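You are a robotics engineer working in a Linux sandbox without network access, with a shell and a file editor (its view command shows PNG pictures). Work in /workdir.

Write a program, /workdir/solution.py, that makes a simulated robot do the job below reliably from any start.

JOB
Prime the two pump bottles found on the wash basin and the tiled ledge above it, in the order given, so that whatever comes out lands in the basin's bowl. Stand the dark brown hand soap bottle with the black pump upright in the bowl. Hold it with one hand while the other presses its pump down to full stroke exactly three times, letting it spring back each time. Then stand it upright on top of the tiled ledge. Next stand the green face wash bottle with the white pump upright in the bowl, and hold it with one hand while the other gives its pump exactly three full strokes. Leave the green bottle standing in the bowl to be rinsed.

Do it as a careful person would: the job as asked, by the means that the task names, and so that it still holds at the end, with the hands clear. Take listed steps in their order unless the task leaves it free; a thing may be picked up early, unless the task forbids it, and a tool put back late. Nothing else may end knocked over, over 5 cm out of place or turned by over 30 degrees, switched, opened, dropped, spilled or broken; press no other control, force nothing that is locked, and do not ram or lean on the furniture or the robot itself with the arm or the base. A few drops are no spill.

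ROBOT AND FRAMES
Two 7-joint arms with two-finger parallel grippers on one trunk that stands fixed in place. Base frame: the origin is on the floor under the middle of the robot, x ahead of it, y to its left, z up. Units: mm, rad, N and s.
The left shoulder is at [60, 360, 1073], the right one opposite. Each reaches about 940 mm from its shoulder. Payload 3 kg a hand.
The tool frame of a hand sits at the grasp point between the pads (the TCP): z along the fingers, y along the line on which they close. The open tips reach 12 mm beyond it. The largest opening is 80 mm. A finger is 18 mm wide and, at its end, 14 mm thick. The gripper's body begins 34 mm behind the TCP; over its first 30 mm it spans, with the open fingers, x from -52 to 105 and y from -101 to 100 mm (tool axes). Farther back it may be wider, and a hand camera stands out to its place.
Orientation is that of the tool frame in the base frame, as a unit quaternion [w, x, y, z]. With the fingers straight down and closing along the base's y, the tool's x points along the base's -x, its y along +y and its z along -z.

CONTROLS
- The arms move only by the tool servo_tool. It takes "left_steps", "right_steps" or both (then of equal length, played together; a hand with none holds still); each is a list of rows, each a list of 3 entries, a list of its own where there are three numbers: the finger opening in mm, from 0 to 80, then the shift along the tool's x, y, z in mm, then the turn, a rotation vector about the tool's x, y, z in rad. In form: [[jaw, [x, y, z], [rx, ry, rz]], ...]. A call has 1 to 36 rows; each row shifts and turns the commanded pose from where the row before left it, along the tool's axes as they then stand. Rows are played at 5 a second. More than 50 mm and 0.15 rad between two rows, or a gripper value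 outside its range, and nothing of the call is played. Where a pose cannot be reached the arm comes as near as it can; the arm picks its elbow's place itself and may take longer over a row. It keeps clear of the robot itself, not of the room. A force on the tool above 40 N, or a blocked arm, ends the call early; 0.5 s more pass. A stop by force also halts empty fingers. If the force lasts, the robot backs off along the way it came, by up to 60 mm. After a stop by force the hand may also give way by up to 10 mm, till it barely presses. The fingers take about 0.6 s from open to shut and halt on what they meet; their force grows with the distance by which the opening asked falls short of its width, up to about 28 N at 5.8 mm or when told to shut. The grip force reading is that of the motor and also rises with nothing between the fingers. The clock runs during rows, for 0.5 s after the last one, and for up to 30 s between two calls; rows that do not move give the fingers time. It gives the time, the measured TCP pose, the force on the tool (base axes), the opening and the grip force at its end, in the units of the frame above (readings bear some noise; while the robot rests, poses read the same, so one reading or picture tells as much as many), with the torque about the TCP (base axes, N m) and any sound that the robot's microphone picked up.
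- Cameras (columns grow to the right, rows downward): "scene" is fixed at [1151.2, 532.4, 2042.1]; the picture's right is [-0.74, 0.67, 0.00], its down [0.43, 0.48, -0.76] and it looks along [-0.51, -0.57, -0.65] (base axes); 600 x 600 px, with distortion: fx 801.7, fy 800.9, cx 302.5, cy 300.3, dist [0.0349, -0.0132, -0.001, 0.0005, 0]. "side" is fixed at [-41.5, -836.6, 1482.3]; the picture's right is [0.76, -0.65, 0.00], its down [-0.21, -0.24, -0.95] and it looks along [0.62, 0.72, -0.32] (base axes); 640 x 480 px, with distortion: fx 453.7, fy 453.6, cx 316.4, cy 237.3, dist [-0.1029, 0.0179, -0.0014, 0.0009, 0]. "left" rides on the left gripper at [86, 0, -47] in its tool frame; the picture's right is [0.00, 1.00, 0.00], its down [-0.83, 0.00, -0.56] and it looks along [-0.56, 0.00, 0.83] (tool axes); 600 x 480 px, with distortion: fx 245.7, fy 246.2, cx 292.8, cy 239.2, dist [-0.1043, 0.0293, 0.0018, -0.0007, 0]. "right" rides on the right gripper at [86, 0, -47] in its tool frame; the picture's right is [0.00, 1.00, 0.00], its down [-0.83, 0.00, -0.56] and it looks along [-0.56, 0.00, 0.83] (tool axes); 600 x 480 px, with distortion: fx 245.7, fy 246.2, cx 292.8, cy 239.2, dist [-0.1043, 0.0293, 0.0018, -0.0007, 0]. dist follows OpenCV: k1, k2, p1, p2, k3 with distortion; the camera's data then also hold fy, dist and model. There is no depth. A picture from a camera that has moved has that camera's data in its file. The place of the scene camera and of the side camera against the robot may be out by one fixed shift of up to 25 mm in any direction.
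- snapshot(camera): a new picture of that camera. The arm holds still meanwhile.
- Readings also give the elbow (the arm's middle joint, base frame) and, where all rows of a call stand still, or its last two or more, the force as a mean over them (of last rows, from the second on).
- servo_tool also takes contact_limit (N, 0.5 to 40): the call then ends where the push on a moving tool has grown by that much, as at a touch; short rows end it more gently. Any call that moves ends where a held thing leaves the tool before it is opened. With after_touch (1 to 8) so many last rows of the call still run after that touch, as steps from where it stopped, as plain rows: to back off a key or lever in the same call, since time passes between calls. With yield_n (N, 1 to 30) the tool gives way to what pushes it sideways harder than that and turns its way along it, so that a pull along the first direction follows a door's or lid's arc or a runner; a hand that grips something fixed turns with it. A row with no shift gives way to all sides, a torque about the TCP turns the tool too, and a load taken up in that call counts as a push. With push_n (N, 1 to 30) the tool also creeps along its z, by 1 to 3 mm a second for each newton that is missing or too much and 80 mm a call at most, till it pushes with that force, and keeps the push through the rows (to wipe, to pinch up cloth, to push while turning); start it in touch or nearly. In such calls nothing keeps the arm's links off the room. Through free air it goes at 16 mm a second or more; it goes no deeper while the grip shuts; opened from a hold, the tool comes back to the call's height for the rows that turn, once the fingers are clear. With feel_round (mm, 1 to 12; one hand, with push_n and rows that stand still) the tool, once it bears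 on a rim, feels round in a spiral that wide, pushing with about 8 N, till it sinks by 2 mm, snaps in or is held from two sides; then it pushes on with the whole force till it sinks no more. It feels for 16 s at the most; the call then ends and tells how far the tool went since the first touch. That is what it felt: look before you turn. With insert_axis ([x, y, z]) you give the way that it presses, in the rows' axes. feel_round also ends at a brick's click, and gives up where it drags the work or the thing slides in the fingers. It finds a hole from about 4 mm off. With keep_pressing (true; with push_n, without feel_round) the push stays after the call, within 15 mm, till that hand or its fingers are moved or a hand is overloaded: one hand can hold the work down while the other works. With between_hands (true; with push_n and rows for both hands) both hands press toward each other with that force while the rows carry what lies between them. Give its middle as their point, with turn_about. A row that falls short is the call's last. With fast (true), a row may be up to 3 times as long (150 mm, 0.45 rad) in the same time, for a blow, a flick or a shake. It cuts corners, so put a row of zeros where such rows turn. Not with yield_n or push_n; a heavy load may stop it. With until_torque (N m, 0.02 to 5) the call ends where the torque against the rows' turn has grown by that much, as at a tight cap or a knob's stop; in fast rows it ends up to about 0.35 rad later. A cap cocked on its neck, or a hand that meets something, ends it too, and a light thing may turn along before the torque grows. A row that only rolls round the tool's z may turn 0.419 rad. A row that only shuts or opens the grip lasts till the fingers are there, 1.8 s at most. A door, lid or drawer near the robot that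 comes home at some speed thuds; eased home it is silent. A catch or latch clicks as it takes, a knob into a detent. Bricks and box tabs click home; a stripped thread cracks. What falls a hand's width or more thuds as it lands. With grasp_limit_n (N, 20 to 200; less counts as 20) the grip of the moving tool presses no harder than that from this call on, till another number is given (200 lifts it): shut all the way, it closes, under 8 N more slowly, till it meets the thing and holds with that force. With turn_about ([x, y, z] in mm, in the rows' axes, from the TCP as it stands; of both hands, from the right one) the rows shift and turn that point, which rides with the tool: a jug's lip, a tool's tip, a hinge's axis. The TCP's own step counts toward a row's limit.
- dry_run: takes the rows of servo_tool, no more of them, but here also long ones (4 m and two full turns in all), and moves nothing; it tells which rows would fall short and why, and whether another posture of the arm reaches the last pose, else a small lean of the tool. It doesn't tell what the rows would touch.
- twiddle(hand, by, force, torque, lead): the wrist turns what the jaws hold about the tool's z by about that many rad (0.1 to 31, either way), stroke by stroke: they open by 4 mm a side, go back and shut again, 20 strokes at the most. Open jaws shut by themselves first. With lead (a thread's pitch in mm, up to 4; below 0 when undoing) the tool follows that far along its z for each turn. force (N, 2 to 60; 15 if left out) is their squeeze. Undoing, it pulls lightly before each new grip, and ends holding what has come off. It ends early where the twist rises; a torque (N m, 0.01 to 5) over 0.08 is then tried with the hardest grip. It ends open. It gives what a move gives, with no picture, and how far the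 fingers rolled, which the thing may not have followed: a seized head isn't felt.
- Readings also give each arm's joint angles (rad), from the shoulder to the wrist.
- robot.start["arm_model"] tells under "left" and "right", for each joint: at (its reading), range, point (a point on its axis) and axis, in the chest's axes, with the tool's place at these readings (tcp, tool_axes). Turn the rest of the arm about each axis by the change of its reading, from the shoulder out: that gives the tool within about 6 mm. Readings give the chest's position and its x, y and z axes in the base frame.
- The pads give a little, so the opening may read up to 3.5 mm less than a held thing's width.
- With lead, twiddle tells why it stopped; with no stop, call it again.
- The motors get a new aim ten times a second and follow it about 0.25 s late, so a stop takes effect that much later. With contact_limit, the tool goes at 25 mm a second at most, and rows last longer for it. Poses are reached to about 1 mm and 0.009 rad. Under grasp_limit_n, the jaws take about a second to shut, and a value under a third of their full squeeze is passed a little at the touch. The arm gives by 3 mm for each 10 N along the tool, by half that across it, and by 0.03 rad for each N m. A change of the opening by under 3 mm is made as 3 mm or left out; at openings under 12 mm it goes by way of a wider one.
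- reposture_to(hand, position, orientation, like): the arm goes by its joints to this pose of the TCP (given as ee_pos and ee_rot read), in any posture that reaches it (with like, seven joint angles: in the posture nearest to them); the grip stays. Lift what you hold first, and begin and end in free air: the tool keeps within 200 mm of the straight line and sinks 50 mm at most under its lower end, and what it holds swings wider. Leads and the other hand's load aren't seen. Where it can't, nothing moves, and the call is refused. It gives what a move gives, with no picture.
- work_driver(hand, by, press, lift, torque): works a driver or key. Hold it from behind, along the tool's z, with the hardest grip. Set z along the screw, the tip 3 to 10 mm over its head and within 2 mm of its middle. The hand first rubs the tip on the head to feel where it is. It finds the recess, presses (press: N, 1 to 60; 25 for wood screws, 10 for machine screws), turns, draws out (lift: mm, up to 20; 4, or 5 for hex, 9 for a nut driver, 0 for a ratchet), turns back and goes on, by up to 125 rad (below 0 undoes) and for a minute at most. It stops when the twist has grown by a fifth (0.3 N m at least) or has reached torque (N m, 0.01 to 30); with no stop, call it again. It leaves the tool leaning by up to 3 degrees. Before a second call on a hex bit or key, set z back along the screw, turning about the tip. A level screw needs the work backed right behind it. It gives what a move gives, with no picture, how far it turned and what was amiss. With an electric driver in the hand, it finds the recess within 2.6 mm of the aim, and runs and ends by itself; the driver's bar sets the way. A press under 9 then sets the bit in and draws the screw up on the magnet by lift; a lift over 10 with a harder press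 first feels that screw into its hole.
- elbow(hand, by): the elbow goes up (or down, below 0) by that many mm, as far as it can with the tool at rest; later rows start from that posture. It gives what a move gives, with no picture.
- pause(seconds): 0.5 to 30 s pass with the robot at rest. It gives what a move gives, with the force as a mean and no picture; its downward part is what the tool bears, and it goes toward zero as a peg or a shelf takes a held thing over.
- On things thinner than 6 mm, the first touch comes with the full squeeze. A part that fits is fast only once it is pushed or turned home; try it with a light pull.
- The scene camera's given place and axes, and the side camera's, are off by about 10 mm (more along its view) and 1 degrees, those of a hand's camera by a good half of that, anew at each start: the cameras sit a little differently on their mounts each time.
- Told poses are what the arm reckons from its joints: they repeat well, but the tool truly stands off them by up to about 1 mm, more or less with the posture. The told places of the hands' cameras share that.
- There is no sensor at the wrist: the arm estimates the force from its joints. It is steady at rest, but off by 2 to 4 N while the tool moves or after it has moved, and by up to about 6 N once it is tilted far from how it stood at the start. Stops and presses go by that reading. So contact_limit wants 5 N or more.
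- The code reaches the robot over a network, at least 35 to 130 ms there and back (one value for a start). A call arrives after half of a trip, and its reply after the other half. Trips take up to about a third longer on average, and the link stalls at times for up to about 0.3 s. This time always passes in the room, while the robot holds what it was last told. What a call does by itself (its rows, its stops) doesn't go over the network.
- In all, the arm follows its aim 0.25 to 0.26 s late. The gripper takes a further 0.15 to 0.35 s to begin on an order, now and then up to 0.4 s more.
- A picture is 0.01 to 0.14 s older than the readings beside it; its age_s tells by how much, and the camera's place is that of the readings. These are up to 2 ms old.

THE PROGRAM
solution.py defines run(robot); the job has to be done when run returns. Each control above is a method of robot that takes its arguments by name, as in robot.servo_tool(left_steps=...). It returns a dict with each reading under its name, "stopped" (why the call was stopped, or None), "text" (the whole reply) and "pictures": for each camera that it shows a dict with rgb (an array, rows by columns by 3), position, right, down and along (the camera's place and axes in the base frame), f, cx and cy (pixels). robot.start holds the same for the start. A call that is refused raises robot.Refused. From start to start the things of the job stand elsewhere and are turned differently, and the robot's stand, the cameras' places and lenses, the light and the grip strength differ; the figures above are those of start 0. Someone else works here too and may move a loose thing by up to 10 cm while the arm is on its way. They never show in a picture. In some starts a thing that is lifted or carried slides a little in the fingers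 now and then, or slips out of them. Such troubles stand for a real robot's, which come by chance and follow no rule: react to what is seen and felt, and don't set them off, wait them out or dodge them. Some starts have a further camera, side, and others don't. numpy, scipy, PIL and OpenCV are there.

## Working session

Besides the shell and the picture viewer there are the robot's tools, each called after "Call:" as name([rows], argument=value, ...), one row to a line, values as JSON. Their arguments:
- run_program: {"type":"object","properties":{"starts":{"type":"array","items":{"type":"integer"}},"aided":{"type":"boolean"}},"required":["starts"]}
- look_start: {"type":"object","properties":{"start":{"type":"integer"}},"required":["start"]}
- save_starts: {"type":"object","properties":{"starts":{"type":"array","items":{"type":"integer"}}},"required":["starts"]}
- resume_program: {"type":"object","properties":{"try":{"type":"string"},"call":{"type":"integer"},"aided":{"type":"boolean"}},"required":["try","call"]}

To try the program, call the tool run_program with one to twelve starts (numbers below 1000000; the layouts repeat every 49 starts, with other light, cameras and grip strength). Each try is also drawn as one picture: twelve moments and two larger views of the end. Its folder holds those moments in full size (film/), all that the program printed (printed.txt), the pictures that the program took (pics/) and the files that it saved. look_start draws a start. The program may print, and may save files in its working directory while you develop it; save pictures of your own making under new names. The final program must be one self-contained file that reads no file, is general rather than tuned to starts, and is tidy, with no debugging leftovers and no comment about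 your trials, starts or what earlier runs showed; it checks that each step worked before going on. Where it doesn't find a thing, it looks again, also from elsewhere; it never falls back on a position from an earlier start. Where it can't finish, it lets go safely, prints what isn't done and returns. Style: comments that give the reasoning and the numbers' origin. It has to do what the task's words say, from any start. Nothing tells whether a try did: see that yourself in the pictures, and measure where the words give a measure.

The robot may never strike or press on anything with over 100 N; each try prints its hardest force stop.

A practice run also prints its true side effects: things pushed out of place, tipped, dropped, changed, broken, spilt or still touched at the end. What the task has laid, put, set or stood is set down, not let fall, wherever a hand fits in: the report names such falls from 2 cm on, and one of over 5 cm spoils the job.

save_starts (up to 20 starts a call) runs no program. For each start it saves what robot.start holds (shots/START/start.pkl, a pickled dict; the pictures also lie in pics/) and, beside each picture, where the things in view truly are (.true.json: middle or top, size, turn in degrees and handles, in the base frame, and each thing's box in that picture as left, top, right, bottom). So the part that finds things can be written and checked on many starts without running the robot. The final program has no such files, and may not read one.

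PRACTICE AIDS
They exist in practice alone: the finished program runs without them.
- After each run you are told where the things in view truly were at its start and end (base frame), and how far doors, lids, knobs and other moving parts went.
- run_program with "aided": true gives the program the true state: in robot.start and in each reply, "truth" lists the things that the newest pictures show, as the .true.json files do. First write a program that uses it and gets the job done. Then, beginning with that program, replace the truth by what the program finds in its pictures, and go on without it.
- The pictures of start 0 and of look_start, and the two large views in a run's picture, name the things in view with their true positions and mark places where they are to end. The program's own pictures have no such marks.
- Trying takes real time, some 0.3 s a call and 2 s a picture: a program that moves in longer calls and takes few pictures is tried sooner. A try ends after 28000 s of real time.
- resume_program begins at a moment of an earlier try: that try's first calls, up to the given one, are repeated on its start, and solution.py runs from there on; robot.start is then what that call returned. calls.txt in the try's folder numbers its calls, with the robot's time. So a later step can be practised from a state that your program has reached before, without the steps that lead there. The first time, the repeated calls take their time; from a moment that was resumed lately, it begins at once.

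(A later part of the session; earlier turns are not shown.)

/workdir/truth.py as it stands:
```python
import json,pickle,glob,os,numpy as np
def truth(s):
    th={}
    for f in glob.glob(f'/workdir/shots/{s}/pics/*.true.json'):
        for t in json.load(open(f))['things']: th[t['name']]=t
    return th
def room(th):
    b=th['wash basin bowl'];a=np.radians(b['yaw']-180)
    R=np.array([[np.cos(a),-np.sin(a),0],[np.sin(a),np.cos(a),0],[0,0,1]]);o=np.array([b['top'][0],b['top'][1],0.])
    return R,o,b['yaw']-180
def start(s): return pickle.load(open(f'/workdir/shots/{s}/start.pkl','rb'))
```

```bash
cd /workdir; ls; ls src dev; wc -l src/*.py
```

```text
dev
kin.py
mont.py
ortho.py
pics
runs
shots
solution.py
src
start0
summ.py
truth.py
view
dev:
ba.py
common.py
core0.py
ctrl.py
exp1.py
exp2.py
hops.py
meas.py
meas2.py
meas3.py
padstat.py
t1.py
t2.py
x48left.npy
x48right.npy

src:
1_base.py
2_world.py
3_plan.py
  211 src/1_base.py
  169 src/2_world.py
  321 src/3_plan.py
  701 total
```

```bash
cd /workdir; cat src/1_base.py src/2_world.py
```

```text
"""Prime two pump bottles in a wash basin with a two-armed robot.

The program finds the basin and the bottles in its pictures, and plans every
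move against a model of the arms and of the fittings round the basin.  Each
bottle is stood in the bowl and let go, then held by its collar with one hand,
nozzle pointing away from that hand, while the other hand presses the pump.

Units are mm, rad and N.  Poses are 4 x 4 matrices in the base frame unless a
name or comment says otherwise.  Two more frames are used:
  room:   origin on the floor under the middle of the bowl, u towards the wall,
          v to the left along it, z up;
  bottle: origin in the middle of its foot, x along its nozzle, z up.
"""
from collections import namedtuple

import cv2
import numpy as np
from scipy.optimize import least_squares
from scipy.spatial.transform import Rotation

HANDS = ("left", "right")
OTHER = {"left": "right", "right": "left"}
UP = np.array([0.0, 0.0, 1.0])
inv, norm, rad = np.linalg.inv, np.linalg.norm, np.radians


class Setback(Exception):
    """A step went wrong in a way that a fresh look and a new plan may mend."""


class GiveUp(Exception):
    """The job can't be finished safely."""


# ---------------------------------------------------------------- geometry

def rot(axis, angle):
    """Rotation matrices about axis 0, 1 or 2, for any array of angles."""
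    angle = np.asarray(angle, float)
    i, j = (axis + 1) % 3, (axis + 2) % 3
    R = np.zeros(angle.shape + (3, 3))
    R[..., axis, axis] = 1
    R[..., i, i] = R[..., j, j] = np.cos(angle)
    R[..., j, i] = np.sin(angle)
    R[..., i, j] = -R[..., j, i]
    return R


def pose(R=np.eye(3), p=(0, 0, 0)):
    R, p = np.asarray(R, float), np.asarray(p, float)
    T = np.zeros(np.broadcast_shapes(R.shape[:-2], p.shape[:-1]) + (4, 4))
    T[..., :3, :3], T[..., :3, 3], T[..., 3, 3] = R, p, 1
    return T


def shifted(T, by):
    return pose(p=by) @ T


def backed(T, mm):
    """The tool pose T drawn back along its fingers."""
    return T @ pose(p=(0, 0, -mm))


def apply(T, points):
    """Points (n, 3) moved by one pose, or by each of a stack of poses."""
    offset = T[..., None, :3, 3] if T.ndim > 2 else T[:3, 3]
    return np.asarray(points, float) @ np.swapaxes(T[..., :3, :3], -1, -2) + offset


def unit(v):
    v = np.asarray(v, float)
    return v / norm(v, axis=-1, keepdims=True)


def wrap(angle):
    return (angle + np.pi) % (2 * np.pi) - np.pi


def heading(T):
    return np.arctan2(T[..., 1, 0], T[..., 0, 0])


def turn_between(A, B):
    """Rotation vector, in base axes, that takes pose A to pose B."""
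    return Rotation.from_matrix(B[..., :3, :3] @ np.swapaxes(A[..., :3, :3], -1, -2)).as_rotvec()


def between(A, B, count):
    """count evenly spaced poses on the straight way from A (left out) to B."""
    turn, shift = turn_between(A, B), B[..., :3, 3] - A[..., :3, 3]
    return [pose(Rotation.from_rotvec(turn * f).as_matrix() @ A[..., :3, :3], A[..., :3, 3] + shift * f)
            for f in np.arange(1, count + 1) / count]


def combos(*values):
    """Every combination of the values, as one flat array for each."""
    return [a.ravel() for a in np.meshgrid(*values, indexing="ij")]


def ring(radius, z, count):
    a = np.arange(count) * 2 * np.pi / count
    return np.c_[radius * np.cos(a), radius * np.sin(a), np.full(count, z)]


# -------------------------------------------------------------- kinematics
# Link lengths and joint ranges are those of robot.start["arm_model"], written as
# modified Denavit-Hartenberg rows (a, d, alpha) for the right arm.  The left arm
# is its mirror image at the same joint readings.

LINKS = [pose(rot(0, rad(alpha))) @ pose(p=(a, 0, d)) for a, d, alpha in
         [(0, 333, 0), (0, 0, -90), (0, 316, 90), (82.5, 0, 90), (-82.5, 384, -90), (0, 0, 90), (88, 0, 90)]]
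FLANGE = pose(rot(2, 0.75 * np.pi), (0, 0, 207))
FOOT = pose(p=(60, -360, 740))
SHOULDER = (FOOT @ LINKS[0])[:3, 3]
MIRROR = np.diag([1.0, -1, 1, 1])
Q_SIGN = np.array([1.0, 1, 1, -1, 1, -1, 1])
Q_ZERO = np.array([0, 0, 0, 0, 0, np.pi, np.pi / 4])
# The elbow is straight at 0.47 rad, so that is taken as its lower end.
Q_LOW = np.array([-2.86, -1.72, -2.86, 0.47, -2.86, -0.57, -3.64])
Q_HIGH = np.array([2.86, 1.72, 2.86, 3.03, 2.86, 3.12, 2.07])
JOINT_ROOM = 0.17       # plans keep this far from the ends: reposture_to may land 0.1 rad off


def frames(hand, q):
    """Poses (n, 9, 4, 4) of the foot, the seven links and the tool."""
    angles = np.atleast_2d(q) * Q_SIGN + Q_ZERO
    F = np.empty((len(angles), 9, 4, 4))
    F[:, 0] = FOOT
    for i in range(7):
        F[:, i + 1] = F[:, i] @ LINKS[i] @ pose(rot(2, angles[:, i]))
    F[:, 8] = F[:, 7] @ FLANGE
    if hand == "left":
        F = MIRROR @ F
        F[:, 8] = F[:, 8] @ MIRROR
    return F


def tool_pose(hand, q):
    return frames(hand, q)[0, 8]


def joint_room(q):
    return np.minimum(q - Q_LOW, Q_HIGH - q).min(-1)


def postures(hand, T, rng, samples=24):
    """Joint readings that reach the tool poses T (n, 4, 4), and the index of each one's pose.

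    With the last joint fixed the arm has a closed solution: the wrist's distance from
    the shoulder gives the elbow, its direction the joints 5 and 6, the rest the shoulder.
    """
    if hand == "left":
        T = MIRROR @ T @ MIRROR
    spread = (np.arange(samples) + rng.random((len(T), 1))) / samples
    t7 = Q_LOW[6] + spread * (Q_HIGH[6] - Q_LOW[6]) + Q_ZERO[6]
    wrist = T[:, None] @ inv(FLANGE) @ pose(rot(2, -t7)) @ inv(LINKS[6])
    d = np.einsum("...ji,...j->...i", wrist[..., :3, :3], SHOULDER - wrist[..., :3, 3])
    x, y, z = np.moveaxis(d, -1, 0)
    upper, fore, offset = 316, 384, 82.5
    a, b = np.hypot(upper, offset), np.hypot(fore, offset)
    found = []
    with np.errstate(invalid="ignore", divide="ignore"):
        t4 = -(np.arctan2(offset, upper) + np.arctan2(offset, fore)
               + np.arccos(((d * d).sum(-1) - a * a - b * b) / (2 * a * b)))
        across = offset - offset * np.cos(t4) - upper * np.sin(t4)
        lean = np.arcsin((offset * np.sin(t4) - upper * np.cos(t4) - fore) / np.hypot(x, y))
        for t6 in (lean, np.pi - lean):
            t6 = (t6 - np.arctan2(y, x) + 1) % (2 * np.pi) - 1
            t5 = np.arctan2(z / across, (np.cos(t6) * x - np.sin(t6) * y) / across)
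            R = wrist[..., :3, :3]
            for link, angle in ((5, t6), (4, t5), (3, t4)):
                R = R @ rot(2, -angle) @ LINKS[link][:3, :3].T
            for k in (1, -1):
                angles = [np.arctan2(k * R[..., 1, 2], k * R[..., 0, 2]), k * np.arccos(R[..., 2, 2]),
                          np.arctan2(k * R[..., 2, 1], -k * R[..., 2, 0]), t4, t5, t6, t7]
                found.append((np.stack(angles, -1) - Q_ZERO) * Q_SIGN)
    Q = np.concatenate(found, 1)
    usable = joint_room(Q) > JOINT_ROOM
    return Q[usable], np.nonzero(usable)[0]


def follow(hand, q, way, counts):
    """Foresee the joints while servo_tool takes the tool through the poses of way.

    servo_tool makes the smallest joint change that does each step, and so does this.
    Takes n start postures and n poses for each leg.  Returns the joints (n, steps, 7) and,
    for each start, the least room to a joint's end (below 0 where the arm can't follow).
    """
    q = np.atleast_2d(q)
    last, track, room = frames(hand, q)[:, 8], [q], joint_room(q)
    for goal, count in zip(way, counts):
        goal = np.broadcast_to(goal, last.shape)
        for T in between(last, goal, count):
            T = MIRROR @ T @ MIRROR if hand == "left" else T
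            before = q
            for _ in range(2):
                F = frames("right", q)
                axes = F[:, 1:8, :3, 2] * Q_SIGN[:, None]
                # Lengths are scaled by 300 mm so that shifts and turns weigh alike.
                J = np.concatenate([np.cross(axes, F[:, 8:, :3, 3] - F[:, 1:8, :3, 3]) / 300, axes], 2)
                miss = np.c_[(T[:, :3, 3] - F[:, 8, :3, 3]) / 300, turn_between(F[:, 8], T)]
                step = J @ np.linalg.solve(np.swapaxes(J, 1, 2) @ J + 1e-4 * np.eye(6), miss[..., None])
                q = q + step[..., 0]
            # A large joint step, or a miss that lasts, means a singular posture.
            wild = (np.abs(q - before).max(1) > 0.45) | (norm(miss, axis=1) > 0.04)
            room = np.minimum(room, np.where(wild, -1, joint_room(q)))
            track.append(q)
        last = goal
    return np.stack(track, 1), room


# ------------------------------------------------------- shapes and clearance
# The robot and the bottles are covered with balls (x, y, z, radius), the fittings with
# boxes and upright posts.  Sizes were measured in close pictures, the bowl's by touch.

# Balls in the links' frames, some 8 mm larger than the links.
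LINK_BALLS = {
    0: [(0, 0, 70, 85), (-80, 0, 50, 85)],
    1: [(0, -75, 0, 62), (0, -20, 0, 64), (0, 0, -130, 68)],
    2: [(0, 0, 20, 64), (0, 0, 75, 62), (0, -80, 15, 66), (0, -155, 0, 66)],
    3: [(0, 0, -85, 66), (40, 25, -30, 64), (82, 58, 0, 62), (82, 10, 0, 63)],
    4: [(0, 0, 10, 63), (0, 0, 58, 62), (-45, 40, 25, 64), (-82, 85, 0, 66)],
    5: [(0, 0, -220, 65), (0, 45, -180, 56), (0, 75, -140, 44), (0, 85, -100, 42), (0, 90, -55, 46),
        (0, 82, 0, 57), (0, 35, 0, 57)],
    6: [(0, 0, 5, 56), (45, 10, 5, 56), (88, 42, 0, 54), (88, 5, 0, 53), (88, -28, 0, 52)],
    7: [(0, 0, 72, 51), (42, 42, 83, 36)]}
ARM_LINK = np.array([link for link, balls in LINK_BALLS.items() for _ in balls])
ARM_BALLS = np.array([ball for balls in LINK_BALLS.values() for ball in balls], float)
# The gripper's body tapers to a palm 32 mm thick; then its camera, the camera's stalk,
# and the box on the other side.
PALM_BALLS = np.array(
    [(x, y, -45.5, 12) for x in (-5, 5) for y in np.linspace(-89, 89, 16)]
    + [(0, y, -64, 24) for y in np.linspace(-78, 78, 9)]
    + [(0, y, -88, 33 - abs(y) / 9) for y in np.linspace(-78, 78, 7)]
    + [(0, y, -110, 24) for y in (-75, 75)]
    + [(92, 0, -66, 23), (68, 0, -79, 11), (50, 0, -86, 11), (-38, 0, -55, 21), (-38, 0, -72, 21)])
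# One finger, with y counted from the face of its pad.
FINGER_BALLS = np.array([(-3, 7, 5, 7), (3, 7, 5, 7), (-3, 7, -3, 7), (3, 7, -3, 7), (-3, 12, -12, 8),
                         (3, 12, -12, 8), (0, 15, -21, 11), (0, 15, -30, 11.5)])


def hand_balls(jaw):
    finger = FINGER_BALLS + (0, jaw / 2, 0, 0)
    return np.r_[PALM_BALLS, finger, finger * (1, -1, 1, 1)]


def moved(T, balls):
    centres = apply(T, balls[:, :3])
    return np.concatenate([centres, np.broadcast_to(balls[:, 3:], centres.shape[:-1] + (1,))], -1)


def arm_balls(F):
    links = F[:, ARM_LINK, :3]
    centres = np.einsum("nsij,sj->nsi", links[..., :3], ARM_BALLS[:, :3]) + links[..., 3]
    return np.concatenate([centres, np.broadcast_to(ARM_BALLS[:, 3:], centres.shape[:-1] + (1,))], -1)


def robot_balls(hand, q, jaw):
    F = frames(hand, q)
    return np.concatenate([arm_balls(F), moved(F[:, 8], hand_balls(jaw))], 1)


def ball_gap(A, B):
    """Least gap between each set of balls in A (n, a, 4) and the balls B (b, 4) or (n, b, 4)."""
    A, B = A.astype("f4"), B.astype("f4")
    a, b = A[..., :3], B[..., :3]
    square = (a * a).sum(-1)[..., None] + (b * b).sum(-1)[..., None, :] - 2 * a @ np.swapaxes(b, -1, -2)
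    return ((np.sqrt(np.abs(square)) - B[..., None, :, 3]).min(-1) - A[..., 3]).min(-1)


def box(u0, u1, v0, v1, z0, z1):
    """A solid is its middle, its half sizes and the radius by which its plan is rounded out."""
    return (u0 + u1) / 2, (v0 + v1) / 2, (z0 + z1) / 2, (u1 - u0) / 2, (v1 - v0) / 2, (z1 - z0) / 2, 0


def post(u, v, radius, z0, z1):
    return u, v, (z0 + z1) / 2, 0, 0, (z1 - z0) / 2, radius


def solid_gap(centres, radii, solids):
    """Least gap between each set of balls (n, a) and the solids."""
    centres, solids = centres.astype("f4"), solids.astype("f4")
    u, v, z = (np.maximum(np.abs(centres[..., i, None] - solids[:, i]) - solids[:, 3 + i], 0) for i in range(3))
    flat = np.maximum(np.sqrt(u * u + v * v) - solids[:, 6], 0)
    return (np.sqrt((flat * flat + z * z).min(-1)) - radii).min(-1)


BOWL_Z, DECK_Z, LEDGE_Z = 766.5, 880.0, 1195.0      # the three levels on which bottles stand
WALL_U = 290.0                                      # the tiled wall, and the ledge's front edge
DRAIN = np.array([31.0, 0.0])
FITTINGS = np.array([
    box(WALL_U, 900, -1150, 412, 0, LEDGE_Z), box(495, 900, -2000, 2000, 0, 2500),
    box(455, 900, -300, 330, 1270, 2100),           # mirror
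    box(290, 900, 360, 1600, 1270, 2200),           # wall cabinet with its handles
    box(-290, 900, 470, 2000, 0, 895), box(20, 900, 510, 2000, 0, 1170),    # counter, things on it
    box(-150, 900, -1500, -1000, 0, 2500),          # shower curtain
    box(275, 900, -740, -480, 900, 1150),           # flush plate
    # The basin: its floor, and its sloping sides as two steps, the upper one being rim and deck.
    box(-197, 290, -300, 300, 600, BOWL_Z),
    box(-197, -110, -300, 300, 600, 820), box(105, 290, -300, 300, 600, 820),
    box(-197, 290, -300, -165, 600, 820), box(-197, 290, 165, 300, 600, 820),
    box(-197, -145, -300, 300, 600, DECK_Z), box(135, 290, -300, 300, 600, DECK_Z),
    box(-197, 290, -300, -230, 600, DECK_Z), box(-197, 290, 230, 300, 600, DECK_Z),
    # The tap's body, spout and lever, and the plug on the deck.
    post(238, 12, 23, 880, 1015), box(125, 238, -6, 30, 932, 963), box(150, 238, -2, 26, 1005, 1018),
    post(240, 245, 28, 880, 910),
    # What stands at the ledge's two ends: spray bottle, boxes, basket and plaster box.
    post(436, -269, 17, 1195, 1293), box(400, 500, -432, -322, 1195, 1305),
    box(325, 500, -1150, -535, 1195, 1420), box(330, 400, 290, 405, 1195, 1270)])
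# The robot's own table and camera mast, in the base frame.
ROBOT_STAND = np.array([box(-200, 165, -480, 480, 680, 740), box(-175, -65, -55, 55, 740, 1750)])


class Bottle:
    """Shape of one pump bottle, in the bottle frame, and where it was last seen."""

    STROKE = 11.0

    def __init__(self, name, half_axes, long_axis, shoulder, collar, top, nozzle):
        self.name, self.half_axes, self.long_axis = name, half_axes, long_axis
        self.shoulder, self.collar, self.top, self.nozzle = shoulder, collar, top, nozzle
        self.pose = None
        (long, short), (low, high, neck) = half_axes, collar
        oval = rot(2, long_axis)
        columns = [oval @ (x, 0, 0) for x in {long - short, short - long}]
        self.body_balls = np.array(
            [(*(c + (0, 0, z)), short) for c in columns for z in np.linspace(short, low + 1 - short, 5)]
            + [(*(oval @ (p * (long - 8, short - 8, 1))), 8) for p in ring(1, 8, 8)]
            + [(0, 0, (low + high) / 2, neck)])
        self.pump_balls = np.array(
            [(0, 0, top - 9, 9)] + [(*p, 5.5) for p in ring(neck - 6.5, top - 5, 6)]
            + [(f * nozzle, 0, top - drop, 4.5) for f, drop in ((0.45, 4), (0.6, 4), (0.76, 5), (0.92, 9))])
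        self.balls = np.r_[self.body_balls, self.pump_balls]


def the_bottles():
    """collar is its lower edge, upper edge and radius; nozzle is its reach from the axis."""
    return (Bottle("hand soap", half_axes=(34, 24.5), long_axis=rad(-28), shoulder=94,
                   collar=(121, 138, 13.3), top=166, nozzle=42),
            Bottle("face wash", half_axes=(32, 32), long_axis=0, shoulder=87,
                   collar=(113, 131, 14.5), top=160, nozzle=39))


class Obstacles:
    """The fittings, at the room's pose, and some balls: bottles and an arm that stands still."""

    def __init__(self, room, *balls):
        self.room, self.to_room = room, inv(room)
        self.balls = np.concatenate([np.array([[0, 0, 0, 1.0]]), *balls])

    def plus(self, *balls):
        return Obstacles(self.room, self.balls, *balls)

    def gap(self, balls):
        """Least gap for each set of balls (n, a, 4); in batches, which keeps the arrays small."""
        gaps = [np.empty(0)]
        for i in range(0, len(balls), 64):
            B = balls[i:i + 64]
            centres, radii = B[..., :3], B[..., 3]
            gaps.append(np.minimum.reduce([solid_gap(centres @ self.to_room[:3, :3].T + self.to_room[:3, 3], radii, FITTINGS),
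                                           solid_gap(centres, radii, ROBOT_STAND), ball_gap(B, self.balls)]))
        return np.concatenate(gaps)

    def hand_gap(self, T, jaw):
        return self.gap(moved(T, hand_balls(jaw)))

    def arm_gap(self, hand, q, load=None):
        """Gap of the links to the obstacles, and of wrist, gripper and load to their own arm."""
        F = frames(hand, q)
        arm = arm_balls(F)
        front = [arm[:, ARM_LINK >= 6], moved(F[:, 8], PALM_BALLS[32:])]
        if load is not None:
            front.append(moved(F[:, 8], load))
        own = ball_gap(np.concatenate(front, 1), arm[:, ARM_LINK <= 3])
        return np.minimum(self.gap(arm[:, ARM_LINK >= 2]), own)

    def whole_gap(self, hand, q, jaw):
        return np.minimum(self.arm_gap(hand, q), self.hand_gap(frames(hand, q)[:, 8], jaw))
```

```bash
cd /workdir; cat src/3_plan.py; cat dev/common.py dev/t2.py
```

```text
# ----------------------------------------------------------------- planning
# Moves near things are straight lines made by servo_tool, whose joints follow() foresees.
# They begin and end at a "stage" pose in free air; between stages an arm goes by its joints.
# Plans are ranked by a merit, which is in the main their clearance in mm.

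PAD_MIDDLE = 3.0        # the pads reach from 6 mm behind the TCP to 12 mm beyond it
STAND_OFF = 85.0        # from here the hand's camera sees the whole bottle before the grip
LEAST_GAP = 3.0         # about the error of a place found from near by
FREE_AIR = 30.0         # least clearance of a stage pose
HOVER = 22.0            # a bottle is lowered by touch from here: more than a collar can slide in the pads

Grips = namedtuple("Grips", "tool jaw width bearing merit")
Visit = namedtuple("Visit", "hand way track jaw merit")
Transfer = namedtuple("Transfer", "visit tool width carry away merit")
Priming = namedtuple("Priming", "hold tool width press bearing merit")


def aimed(bearing, tilt, roll):
    """Tool axes with level jaws, pointing along bearing and tilt below the level.

    With roll 0 the hand's camera is underneath, with roll pi it is on top.
    """
    return rot(2, bearing) @ rot(1, np.pi / 2 + tilt) @ rot(2, roll)


def subset(table, which):
    return type(table)(*(column[which] for column in table))


def grips_on(bottle):
    """Ways to take the bottle, as tool poses in the bottle frame, that touch nothing else of it.

    The collar is best: it is round and slim, and the bottle hangs upright from it.  Where the
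    nozzle is in the way of that, the body is taken, an oval one across its flat sides.
    """
    (long, short), (low, high, neck) = bottle.half_axes, bottle.collar
    around, middle = rad(np.arange(0, 360, 10)), (low + high) / 2
    flat = around if long == short else bottle.long_axis + rad([-8, 0, 8, 172, 180, 188])
    kinds = [  # bearings, height of the pads, how far they stay short of the axis, opening, width, merit
        (around, middle + 2.5, 0, 58, 2 * neck, 6), (around, middle + 2.5, 0, 38, 2 * neck, 0),
        (flat, bottle.shoulder - 8, 3, 80, 2 * short, 0)]
    parts = []
    for bearings, height, short_by, jaw, width, merit in kinds:
        bearing, tilt, roll = combos(bearings, rad(np.arange(0, 51, 10)), [0, np.pi])
        tool = backed(pose(aimed(bearing, tilt, roll), height * UP), PAD_MIDDLE + short_by)
        gap = np.minimum.reduce(
            [ball_gap(moved(backed(tool, mm), hand_balls(jaw)), bottle.balls) for mm in (0, 12, 24, 36)]
            + [ball_gap(moved(tool, hand_balls(width)), bottle.pump_balls)])
        same = np.ones(len(tool))
        kind = Grips(tool, jaw * same, width * same, bearing, merit + 1.5 * np.minimum(gap, 8) - 4 * tilt)
        parts.append(subset(kind, gap > LEAST_GAP))
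    return Grips(*map(np.concatenate, zip(*parts)))


def by_jaw(measure, T, jaws):
    """measure(poses, jaw) for poses that each have an opening of their own."""
    gaps = np.empty(len(T))
    for jaw in np.unique(jaws):
        gaps[jaws == jaw] = measure(T[jaws == jaw], jaw)
    return gaps


def best_of_each(group, merit, count):
    """Indices of the count highest merits within each group."""
    order = np.lexsort((-merit, group))
    rank = np.arange(len(order)) - np.searchsorted(group[order], group[order])
    return order[rank < count]


def posture_merit(arm_gap, room):
    return np.minimum(arm_gap, 45) / 4 + 20 * np.minimum(room, 0.55)


class Planner:
    """Plans in a room of known pose.  An arm that isn't at work is taken to be parked."""

    OUT_STEPS = (5, 4)      # steps checked between target and stand-off, and on to the stage

    def __init__(self, room, rng):
        self.room, self.rng = room, rng
        self.empty = Obstacles(room)
        self.parking = {hand: self.choose_parking(hand) for hand in HANDS}

    def choose_parking(self, hand):
        """Folded, fingers down, and swung outwards, as far from bowl and ledge as the room lets it."""
        swing, lean = combos(rad(np.arange(-130, 1, 10)), [-0.7, -0.5, -0.3])
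        bend, zero = np.full(len(swing), 1.7), np.zeros(len(swing))
        Q = np.c_[swing, lean, zero, bend, zero, np.pi - lean - bend, zero - 0.8]
        work = apply(self.room, [(0, 0, 1000), (0, 0, 1300), (200, -200, 1300), (200, 200, 1300)])
        apart = ball_gap(robot_balls(hand, Q, 80)[:, np.argmax(ARM_LINK >= 5):], np.c_[work, np.zeros(4)])
        return Q[np.argmax(np.minimum(apart, 500) + 8 * np.minimum(self.empty.whole_gap(hand, Q, 80), 70)
                           + 100 * swing)]

    def around(self, hand, bottles):
        """Obstacles for a hand: the room, these bottles and the other arm, parked."""
        return self.empty.plus(robot_balls(OTHER[hand], self.parking[OTHER[hand]], 80)[0],
                               *(moved(b.pose, b.balls) for b in bottles if b.pose is not None))

    def stages(self, T):
        """A pose in free air near each T: higher, and farther from the wall."""
        away = self.rng.uniform((-90, -30, 30), (-10, 30, 110), (len(T), 3))
        return shifted(T, away @ self.room[:3, :3].T)

    def way_gaps(self, hand, track, jaws, obstacles, target):
        """Least gaps of hand and arm along tracks (n, steps, 7) that end at a stage.

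        The target's own balls count only from the stand-off on: grips_on has seen to the rest.
        """
        n, steps = track.shape[:2]
        tools = frames(hand, track.reshape(-1, 7))[:, 8]
        hand_gap = by_jaw(obstacles.hand_gap, tools, np.repeat(jaws, steps)).reshape(n, steps)
        obstacles = obstacles.plus(target)
        outer = tools.reshape(n, steps, 4, 4)[:, self.OUT_STEPS[0]:]
        outer_gap = by_jaw(obstacles.hand_gap, outer.reshape(-1, 4, 4), np.repeat(jaws, outer.shape[1])).reshape(n, -1)
        arm_gap = obstacles.arm_gap(hand, track.reshape(-1, 7)).reshape(n, steps)
        staged = np.minimum(outer_gap[:, -1], arm_gap[:, -1]) > FREE_AIR
        return np.where(staged, np.minimum(hand_gap.min(1), outer_gap.min(1)), -1), arm_gap.min(1)

    def visits(self, hand, T, near, jaws, obstacles, target, count):
        """Up to count ways for each pose T to come from a stage, by way of near, to T.

        Returns the index of each way's pose, its poses (n, 3, 4, 4) and joints, both from T
        outwards, and its merit.
        """
        able = np.nonzero(np.minimum(by_jaw(obstacles.hand_gap, T, jaws),
                                     by_jaw(obstacles.hand_gap, near, jaws)) > LEAST_GAP)[0]
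        Q, index = postures(hand, T[able], self.rng)
        index = able[index]
        if len(Q):
            gap = obstacles.plus(target).arm_gap(hand, Q)
            keep = best_of_each(index, posture_merit(gap, joint_room(Q)) + self.rng.uniform(0, 3, len(Q)), 3 * count)
            keep = keep[gap[keep] > LEAST_GAP]
            Q, index = Q[keep], index[keep]
        if not len(Q):
            return index, np.empty((0, 3, 4, 4)), np.empty((0, sum(self.OUT_STEPS) + 1, 7)), np.empty(0)
        way = np.stack([T[index], near[index], self.stages(near[index])], 1)
        track, room = follow(hand, Q, [way[:, 1], way[:, 2]], self.OUT_STEPS)
        hand_gap, arm_gap = self.way_gaps(hand, track, jaws[index], obstacles, target)
        merit = 2 * np.minimum(hand_gap, 14) + posture_merit(arm_gap, room)
        good = np.nonzero((np.minimum(hand_gap, arm_gap) > LEAST_GAP) & (room > JOINT_ROOM))[0]
        good = good[best_of_each(index[good], merit[good], count)]
        return index[good], way[good], track[good], merit[good]

    def primings(self, bottle, at, others, any_nozzle=False):
        """Ways to hold the bottle, standing at pose at, with one hand and press it with the other.

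        The nozzle has to point away from the holding hand, so that the squirt falls in the bowl.
        With any_nozzle, the bottle may still be turned to suit.  The best comes first.
        """
        low, high, neck = bottle.collar
        bearing, tilt, roll = combos(rad(np.arange(0, 360, 20) if any_nozzle else np.arange(-70, 71, 10)),
                                     rad([10, 20, 30]), [0, np.pi])
        grip = backed(pose(aimed(bearing, tilt, roll), ((low + high) / 2 + 2.5) * UP), PAD_MIDDLE)
        holds, aside = at @ grip, np.zeros(len(grip)) if any_nozzle else np.abs(bearing)
        # The shut fingertips press, upright or leaning; their lowest edge is rounded by 4 mm.
        turn, lean, roll = combos(rad(np.arange(0, 360, 30)), rad([90, 72, 55]), [0, np.pi])
        R = aimed(turn, lean, roll)
        edge = np.c_[-5 * np.sign(np.round(R[:, 2, 0], 3)), np.zeros(len(R)), np.full(len(R), 8)]
        presses = at @ pose(R, (bottle.top + 4 - bottle.STROKE) * UP - np.einsum("nij,nj->ni", R, edge))
        target = moved(at, bottle.body_balls if any_nozzle else bottle.balls)
        found = []
        for hand in HANDS:
            other = OTHER[hand]
            h, h_way, h_track, h_merit = self.visits(hand, holds, backed(holds, STAND_OFF), np.full(len(holds), 58),
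                                                     self.around(hand, others), target, 2)
            if not len(h):
                continue
            p, p_way, p_track, p_merit = self.visits(
                other, presses, shifted(presses, 60 * UP), np.zeros(len(presses)),
                self.empty.plus(*(moved(b.pose, b.balls) for b in others if b.pose is not None)), target, 2)
            if not len(p):
                continue
            p_merit = p_merit + 12 * lean[p]
            pressing = [robot_balls(other, p_track[:, step], 0) for step in (0, self.OUT_STEPS[0], -1)]
            for i, held in enumerate(robot_balls(hand, h_track[:, 0], 2 * neck)):
                # The two pairs of fingers are near each other by design, and are left out.
                low_gap = ball_gap(pressing[0][:, :-16], held)
                low_gap = np.minimum(low_gap, ball_gap(pressing[0][:, -16:], held[:-16]))
                gap = np.minimum(low_gap, ball_gap(pressing[1], held))
                merit = np.where((gap > 12) & (ball_gap(pressing[2], held) > FREE_AIR),
                                 p_merit + 1.2 * np.minimum(gap, 28), -np.inf)
                j = np.argmax(merit)
                if np.isfinite(merit[j]):
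                    found.append(Priming(Visit(hand, h_way[i], h_track[i], 58, h_merit[i]), grip[h[i]], 2 * neck,
                                         Visit(other, p_way[j], p_track[j], 0, p_merit[j]), heading(at) + bearing[h[i]],
                                         h_merit[i] + merit[j] - 8 * tilt[h[i]] - 5 * aside[h[i]]))
        return sorted(found, key=lambda priming: -priming.merit)

    def bowl_places(self, bottle, others):
        """Bottle poses in the bowl from which it can be primed, and their merits.

        The spots lie beside the drain, and so far inside the flat floor (200 x 300 mm) that
        the nozzle's tip is over it whichever way it points.
        """
        places, merits, nozzles = [], [], rad(np.arange(0, 360, 10))
        for u, v in ((-40, 0), (-30, -55), (-30, 55), (10, -80), (10, 80)):
            at = self.room @ pose(p=(u, v, BOWL_Z))
            ways = self.primings(bottle, at, others, any_nozzle=True)
            if ways:
                aside = np.abs(wrap(nozzles[:, None] - [way.bearing for way in ways]))
                merit = np.where(aside < rad(55), [way.merit for way in ways] - 5 * aside, -np.inf).max(1)
                places.append(pose(rot(2, nozzles), at[:3, 3])[np.isfinite(merit)])
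                merits.append(merit[np.isfinite(merit)])
        if not places:
            raise GiveUp("the hands can't both reach into the bowl")
        return np.concatenate(places), np.concatenate(merits)

    def ledge_places(self, others):
        """Bottle poses on the ledge's free stretch, well in from its edge and away from other bottles."""
        u, v, nozzle = combos([345, 360], np.arange(-300, 241, 20), rad(np.arange(0, 360, 10)))
        places = self.room @ pose(rot(2, nozzle), np.c_[u, v, np.full(len(u), LEDGE_Z)])
        # Half a gripper, 100 mm, and a nozzle have to fit in beside the bottle that is taken next.
        apart = np.full(len(u), 200.0)
        for other in others:
            if other.pose is not None:
                apart = np.minimum(apart, norm(places[:, :3, 3] - other.pose[:3, 3], axis=1))
        return places[apart > 130], (apart - 200)[apart > 130] / 3

    def carry_ways(self, start, end):
        """Random ways between bottle poses: lift, off the ledge or deck, over the place, down."""
        n, rng, to_room = len(end), self.rng, inv(self.room)
        a, b = np.tile((to_room @ start)[:3, 3], (n, 1)), (to_room @ end)[:, :3, 3]
        lift = a + np.c_[np.where(np.abs(a[:, 2] - DECK_Z) < 50, -12, 0), np.zeros(n), np.full(n, 35)]
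        over = b + np.outer(np.where(b[:, 2] > DECK_Z, 45, rng.uniform(45, 160, n)), UP)
        high, low = np.where(lift[:, 2:] > over[:, 2:], lift, over), np.where(lift[:, 2:] > over[:, 2:], over, lift)
        via = high + rng.uniform(0, 1, (n, 1)) * (low - high) * (1, 1, 0) + rng.uniform((-60, -50, 0), (0, 50, 30), (n, 3))
        via[:, 0] = np.minimum(via[:, 0], rng.uniform(80, 220, n))
        turn = wrap(heading(end) - heading(start))
        halfway = heading(start) + turn * rng.uniform(0, 1, n)
        return [pose(start[:3, :3], apply(self.room, lift)), pose(rot(2, halfway), apply(self.room, via)),
                pose(end[:, :3, :3], apply(self.room, over)), end]

    def transfer(self, bottle, places, place_merits, others, grips=None, tries=3000):
        """The best way found to take the bottle and stand it at one of the places, or None."""
        grips, best = grips_on(bottle) if grips is None else grips, None
        T, target = bottle.pose @ grips.tool, moved(bottle.pose, bottle.balls)
        for hand in HANDS:
            obstacles = self.around(hand, others)
            g, way, track, merit = self.visits(hand, T, backed(T, STAND_OFF), grips.jaw, obstacles, target, 3)
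            if not len(g):
                continue
            # Pair grips with places at random, the better ones more often.
            merit = merit + grips.merit[g]
            i, j = (self.rng.choice(len(m), 4 * tries, p=w / w.sum())
                    for m in (merit, place_merits) for w in [np.exp((m - m.max()) / 8)])
            end = places[j] @ grips.tool[g[i]]
            wrist = apply(end, [(0, 0, -207)])[:, 0] * (1, 1 if hand == "right" else -1, 1)
            turn = np.abs(wrap(heading(places[j]) - heading(bottle.pose)))
            keep = np.nonzero((norm(wrist - SHOULDER, axis=1) < 790) & (turn < 2.4))[0][:2 * tries]
            keep = keep[by_jaw(obstacles.hand_gap, end[keep], grips.jaw[g[i[keep]]]) > 8][:tries]
            if not len(keep):
                continue
            i, j, turn = i[keep], j[keep], turn[keep]
            tool, jaws = grips.tool[g[i]], grips.jaw[g[i]]
            carry = [B @ tool for B in self.carry_ways(bottle.pose, places[j])]
            away = [backed(carry[-1], STAND_OFF), self.stages(backed(carry[-1], STAND_OFF))]
            steps = (2, 12, 12, 4)
            joints, room = follow(hand, track[i, 0], carry + away, steps + self.OUT_STEPS)
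            score = merit[i] + place_merits[j] + 20 * np.minimum(room, 0.55) - 3 * turn
            ranked = [k for k in np.argsort(-score) if room[k] > JOINT_ROOM]
            for k in ranked[:400]:
                # What the check below adds is at most 24 for the hand and load and 11 for the arm.
                if best is not None and score[k] + 35 < best.merit + 2:
                    break
                held, free = joints[k, :sum(steps) + 1], joints[k, sum(steps):]
                load, tools = moved(inv(tool[k]), bottle.balls), frames(hand, held)[:, 8]
                gap = min(obstacles.hand_gap(tools, grips.width[g[i[k]]]).min(),
                          obstacles.gap(moved(tools[steps[0]:-steps[-1]], load)).min())
                if gap < LEAST_GAP:
                    continue
                hand_gap, arm_gap = self.way_gaps(hand, free[None], jaws[k:k + 1], obstacles,
                                                  moved(places[j[k]], bottle.balls))
                gap, arm_gap = min(gap, hand_gap[0]), min(arm_gap[0], obstacles.arm_gap(hand, held, load).min())
                total = score[k] + 1.2 * min(gap, 20) + min(arm_gap, 45) / 4
                if min(gap, arm_gap) > LEAST_GAP and (best is None or total > best.merit):
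                    best = Transfer(Visit(hand, way[i[k]], track[i[k]], jaws[k], merit[i[k]]), tool[k],
                                    grips.width[g[i[k]]], [T[k] for T in carry], [T[k] for T in away], total)
        return best

    def route(self, hand, start, goal, obstacles, jaw):
        """Joint postures from start to goal with clear straight lines between them, or None.

        Two random trees grow towards each other (RRT-Connect).  The clearance asked for is
        that of the nearer end at first and grows with the distance from it, up to 55 mm.
        """
        ends = np.array([start, goal])
        end_gaps = obstacles.whole_gap(hand, ends, jaw) - 3

        def line(a, b):
            return a + np.linspace(0, 1, int(np.abs(b - a).max() / 0.05) + 2)[:, None] * (b - a)

        def clear(Q):
            asked = np.minimum((end_gaps + 30 * np.abs(Q[:, None] - ends).max(-1)).min(1), 55)
            return obstacles.whole_gap(hand, Q, jaw) >= asked

        def grow(tree, towards, reach):
            nearest = min(tree, key=lambda path: norm(path[-1] - towards))
            Q = line(nearest[-1], towards)[:reach]
            free = clear(Q)
            count = len(Q) if free.all() else np.argmin(free) - 1
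            if count > 1:
                tree.append(nearest + [Q[count - 1]])
                return Q[count - 1]

        trees, path = ([[start]], [[goal]]), [start, goal] if clear(line(start, goal)).all() else None
        for turn in range(0 if path else 800):
            sample = start + self.rng.random() * (goal - start) + self.rng.normal(0, 0.3 + turn / 500, 7)
            tip = grow(trees[turn % 2], np.clip(sample, Q_LOW + JOINT_ROOM, Q_HIGH - JOINT_ROOM), 16)
            met = None if tip is None else grow(trees[1 - turn % 2], tip, None)
            if met is not None and np.allclose(met, tip):
                path = trees[0][-1] + trees[1][-1][-2::-1]
                break
        if path is None:
            return None
        short, i = [start], 0
        while i < len(path) - 1:
            i = next((j for j in range(len(path) - 1, i + 1, -1) if clear(line(path[i], path[j])).all()), i + 1)
            short.append(path[i])
        return short

import sys,glob,time,pickle,os;sys.path[:0]=['/workdir','/workdir/dev']
exec(''.join(open(f).read() for f in sorted(glob.glob('/workdir/src/[1-9]_*.py'))))
from truth import truth,start
np.set_printoptions(precision=2,suppress=True,linewidth=220)
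def true_poses(th):
    b=th['wash basin bowl'];room=pose(rot(2,rad(b['yaw']-180)),b['top'][:2]+[0]);out=[]
    for n,a in(('hand soap',-152),('face wash',-90)):
        t=th[n+' bottle'];out.append(pose(rot(2,rad(t['yaw']+a)),t['centre'][:2]+[t['foot_top_z'][0]]))
    return room,out
def desc(room,T):
    T=inv(room)@T;z=T[:3,2];return '(%4.0f,%4.0f,%4.0f b%4.0f t%2.0f %s)'%(*T[:3,3],np.degrees(np.arctan2(z[1],z[0])),np.degrees(np.arcsin(-z[2])),'top' if T[2,0]>0 else 'und')
from common import *
for s in map(int,sys.argv[1:]):
    room,P=true_poses(truth(s));B=the_bottles()
    for b,p in zip(B,P):b.pose=p
    t=time.time();pl=Planner(room,np.random.default_rng(0));out=f'{s:2d} '
    for k,b in enumerate(B):
        o=[B[1-k]]
        try: places,m=pl.bowl_places(b,o)
        except GiveUp: out+=' NO BOWL';break
        tr=pl.transfer(b,places,m-m.max(),o)
        if tr is None: out+=f' NO TRANSFER {k}';break
        out+=f"\n   in {tr.visit.hand[0]} j{tr.visit.jaw:.0f} m{tr.merit:.0f} v{tr.visit.merit:.0f} {desc(room,tr.visit.way[0])}>{desc(room,tr.carry[-1])}"
        b.pose=tr.carry[-1]@inv(tr.tool);pr=pl.primings(b,b.pose,o)
        if not pr: out+=' NO PRIME';break
        p=pr[0];out+=f" | hold {p.hold.hand[0]} m{p.merit:.0f}/{m.max():.0f} {desc(room,p.hold.way[0])[15:]} press {desc(room,p.press.way[0])[15:]}"
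        if k==0:
            tr=pl.transfer(b,*pl.ledge_places(o),o)
            if tr is None: out+=' NO LEDGE';break
            out+=f" | out {tr.visit.hand[0]} j{tr.visit.jaw:.0f} m{tr.merit:.0f} {desc(room,tr.visit.way[0])[15:]}>{desc(room,tr.carry[-1])}";b.pose=tr.carry[-1]@inv(tr.tool)
    print(out,'%.0fs'%(time.time()-t),flush=True)
```

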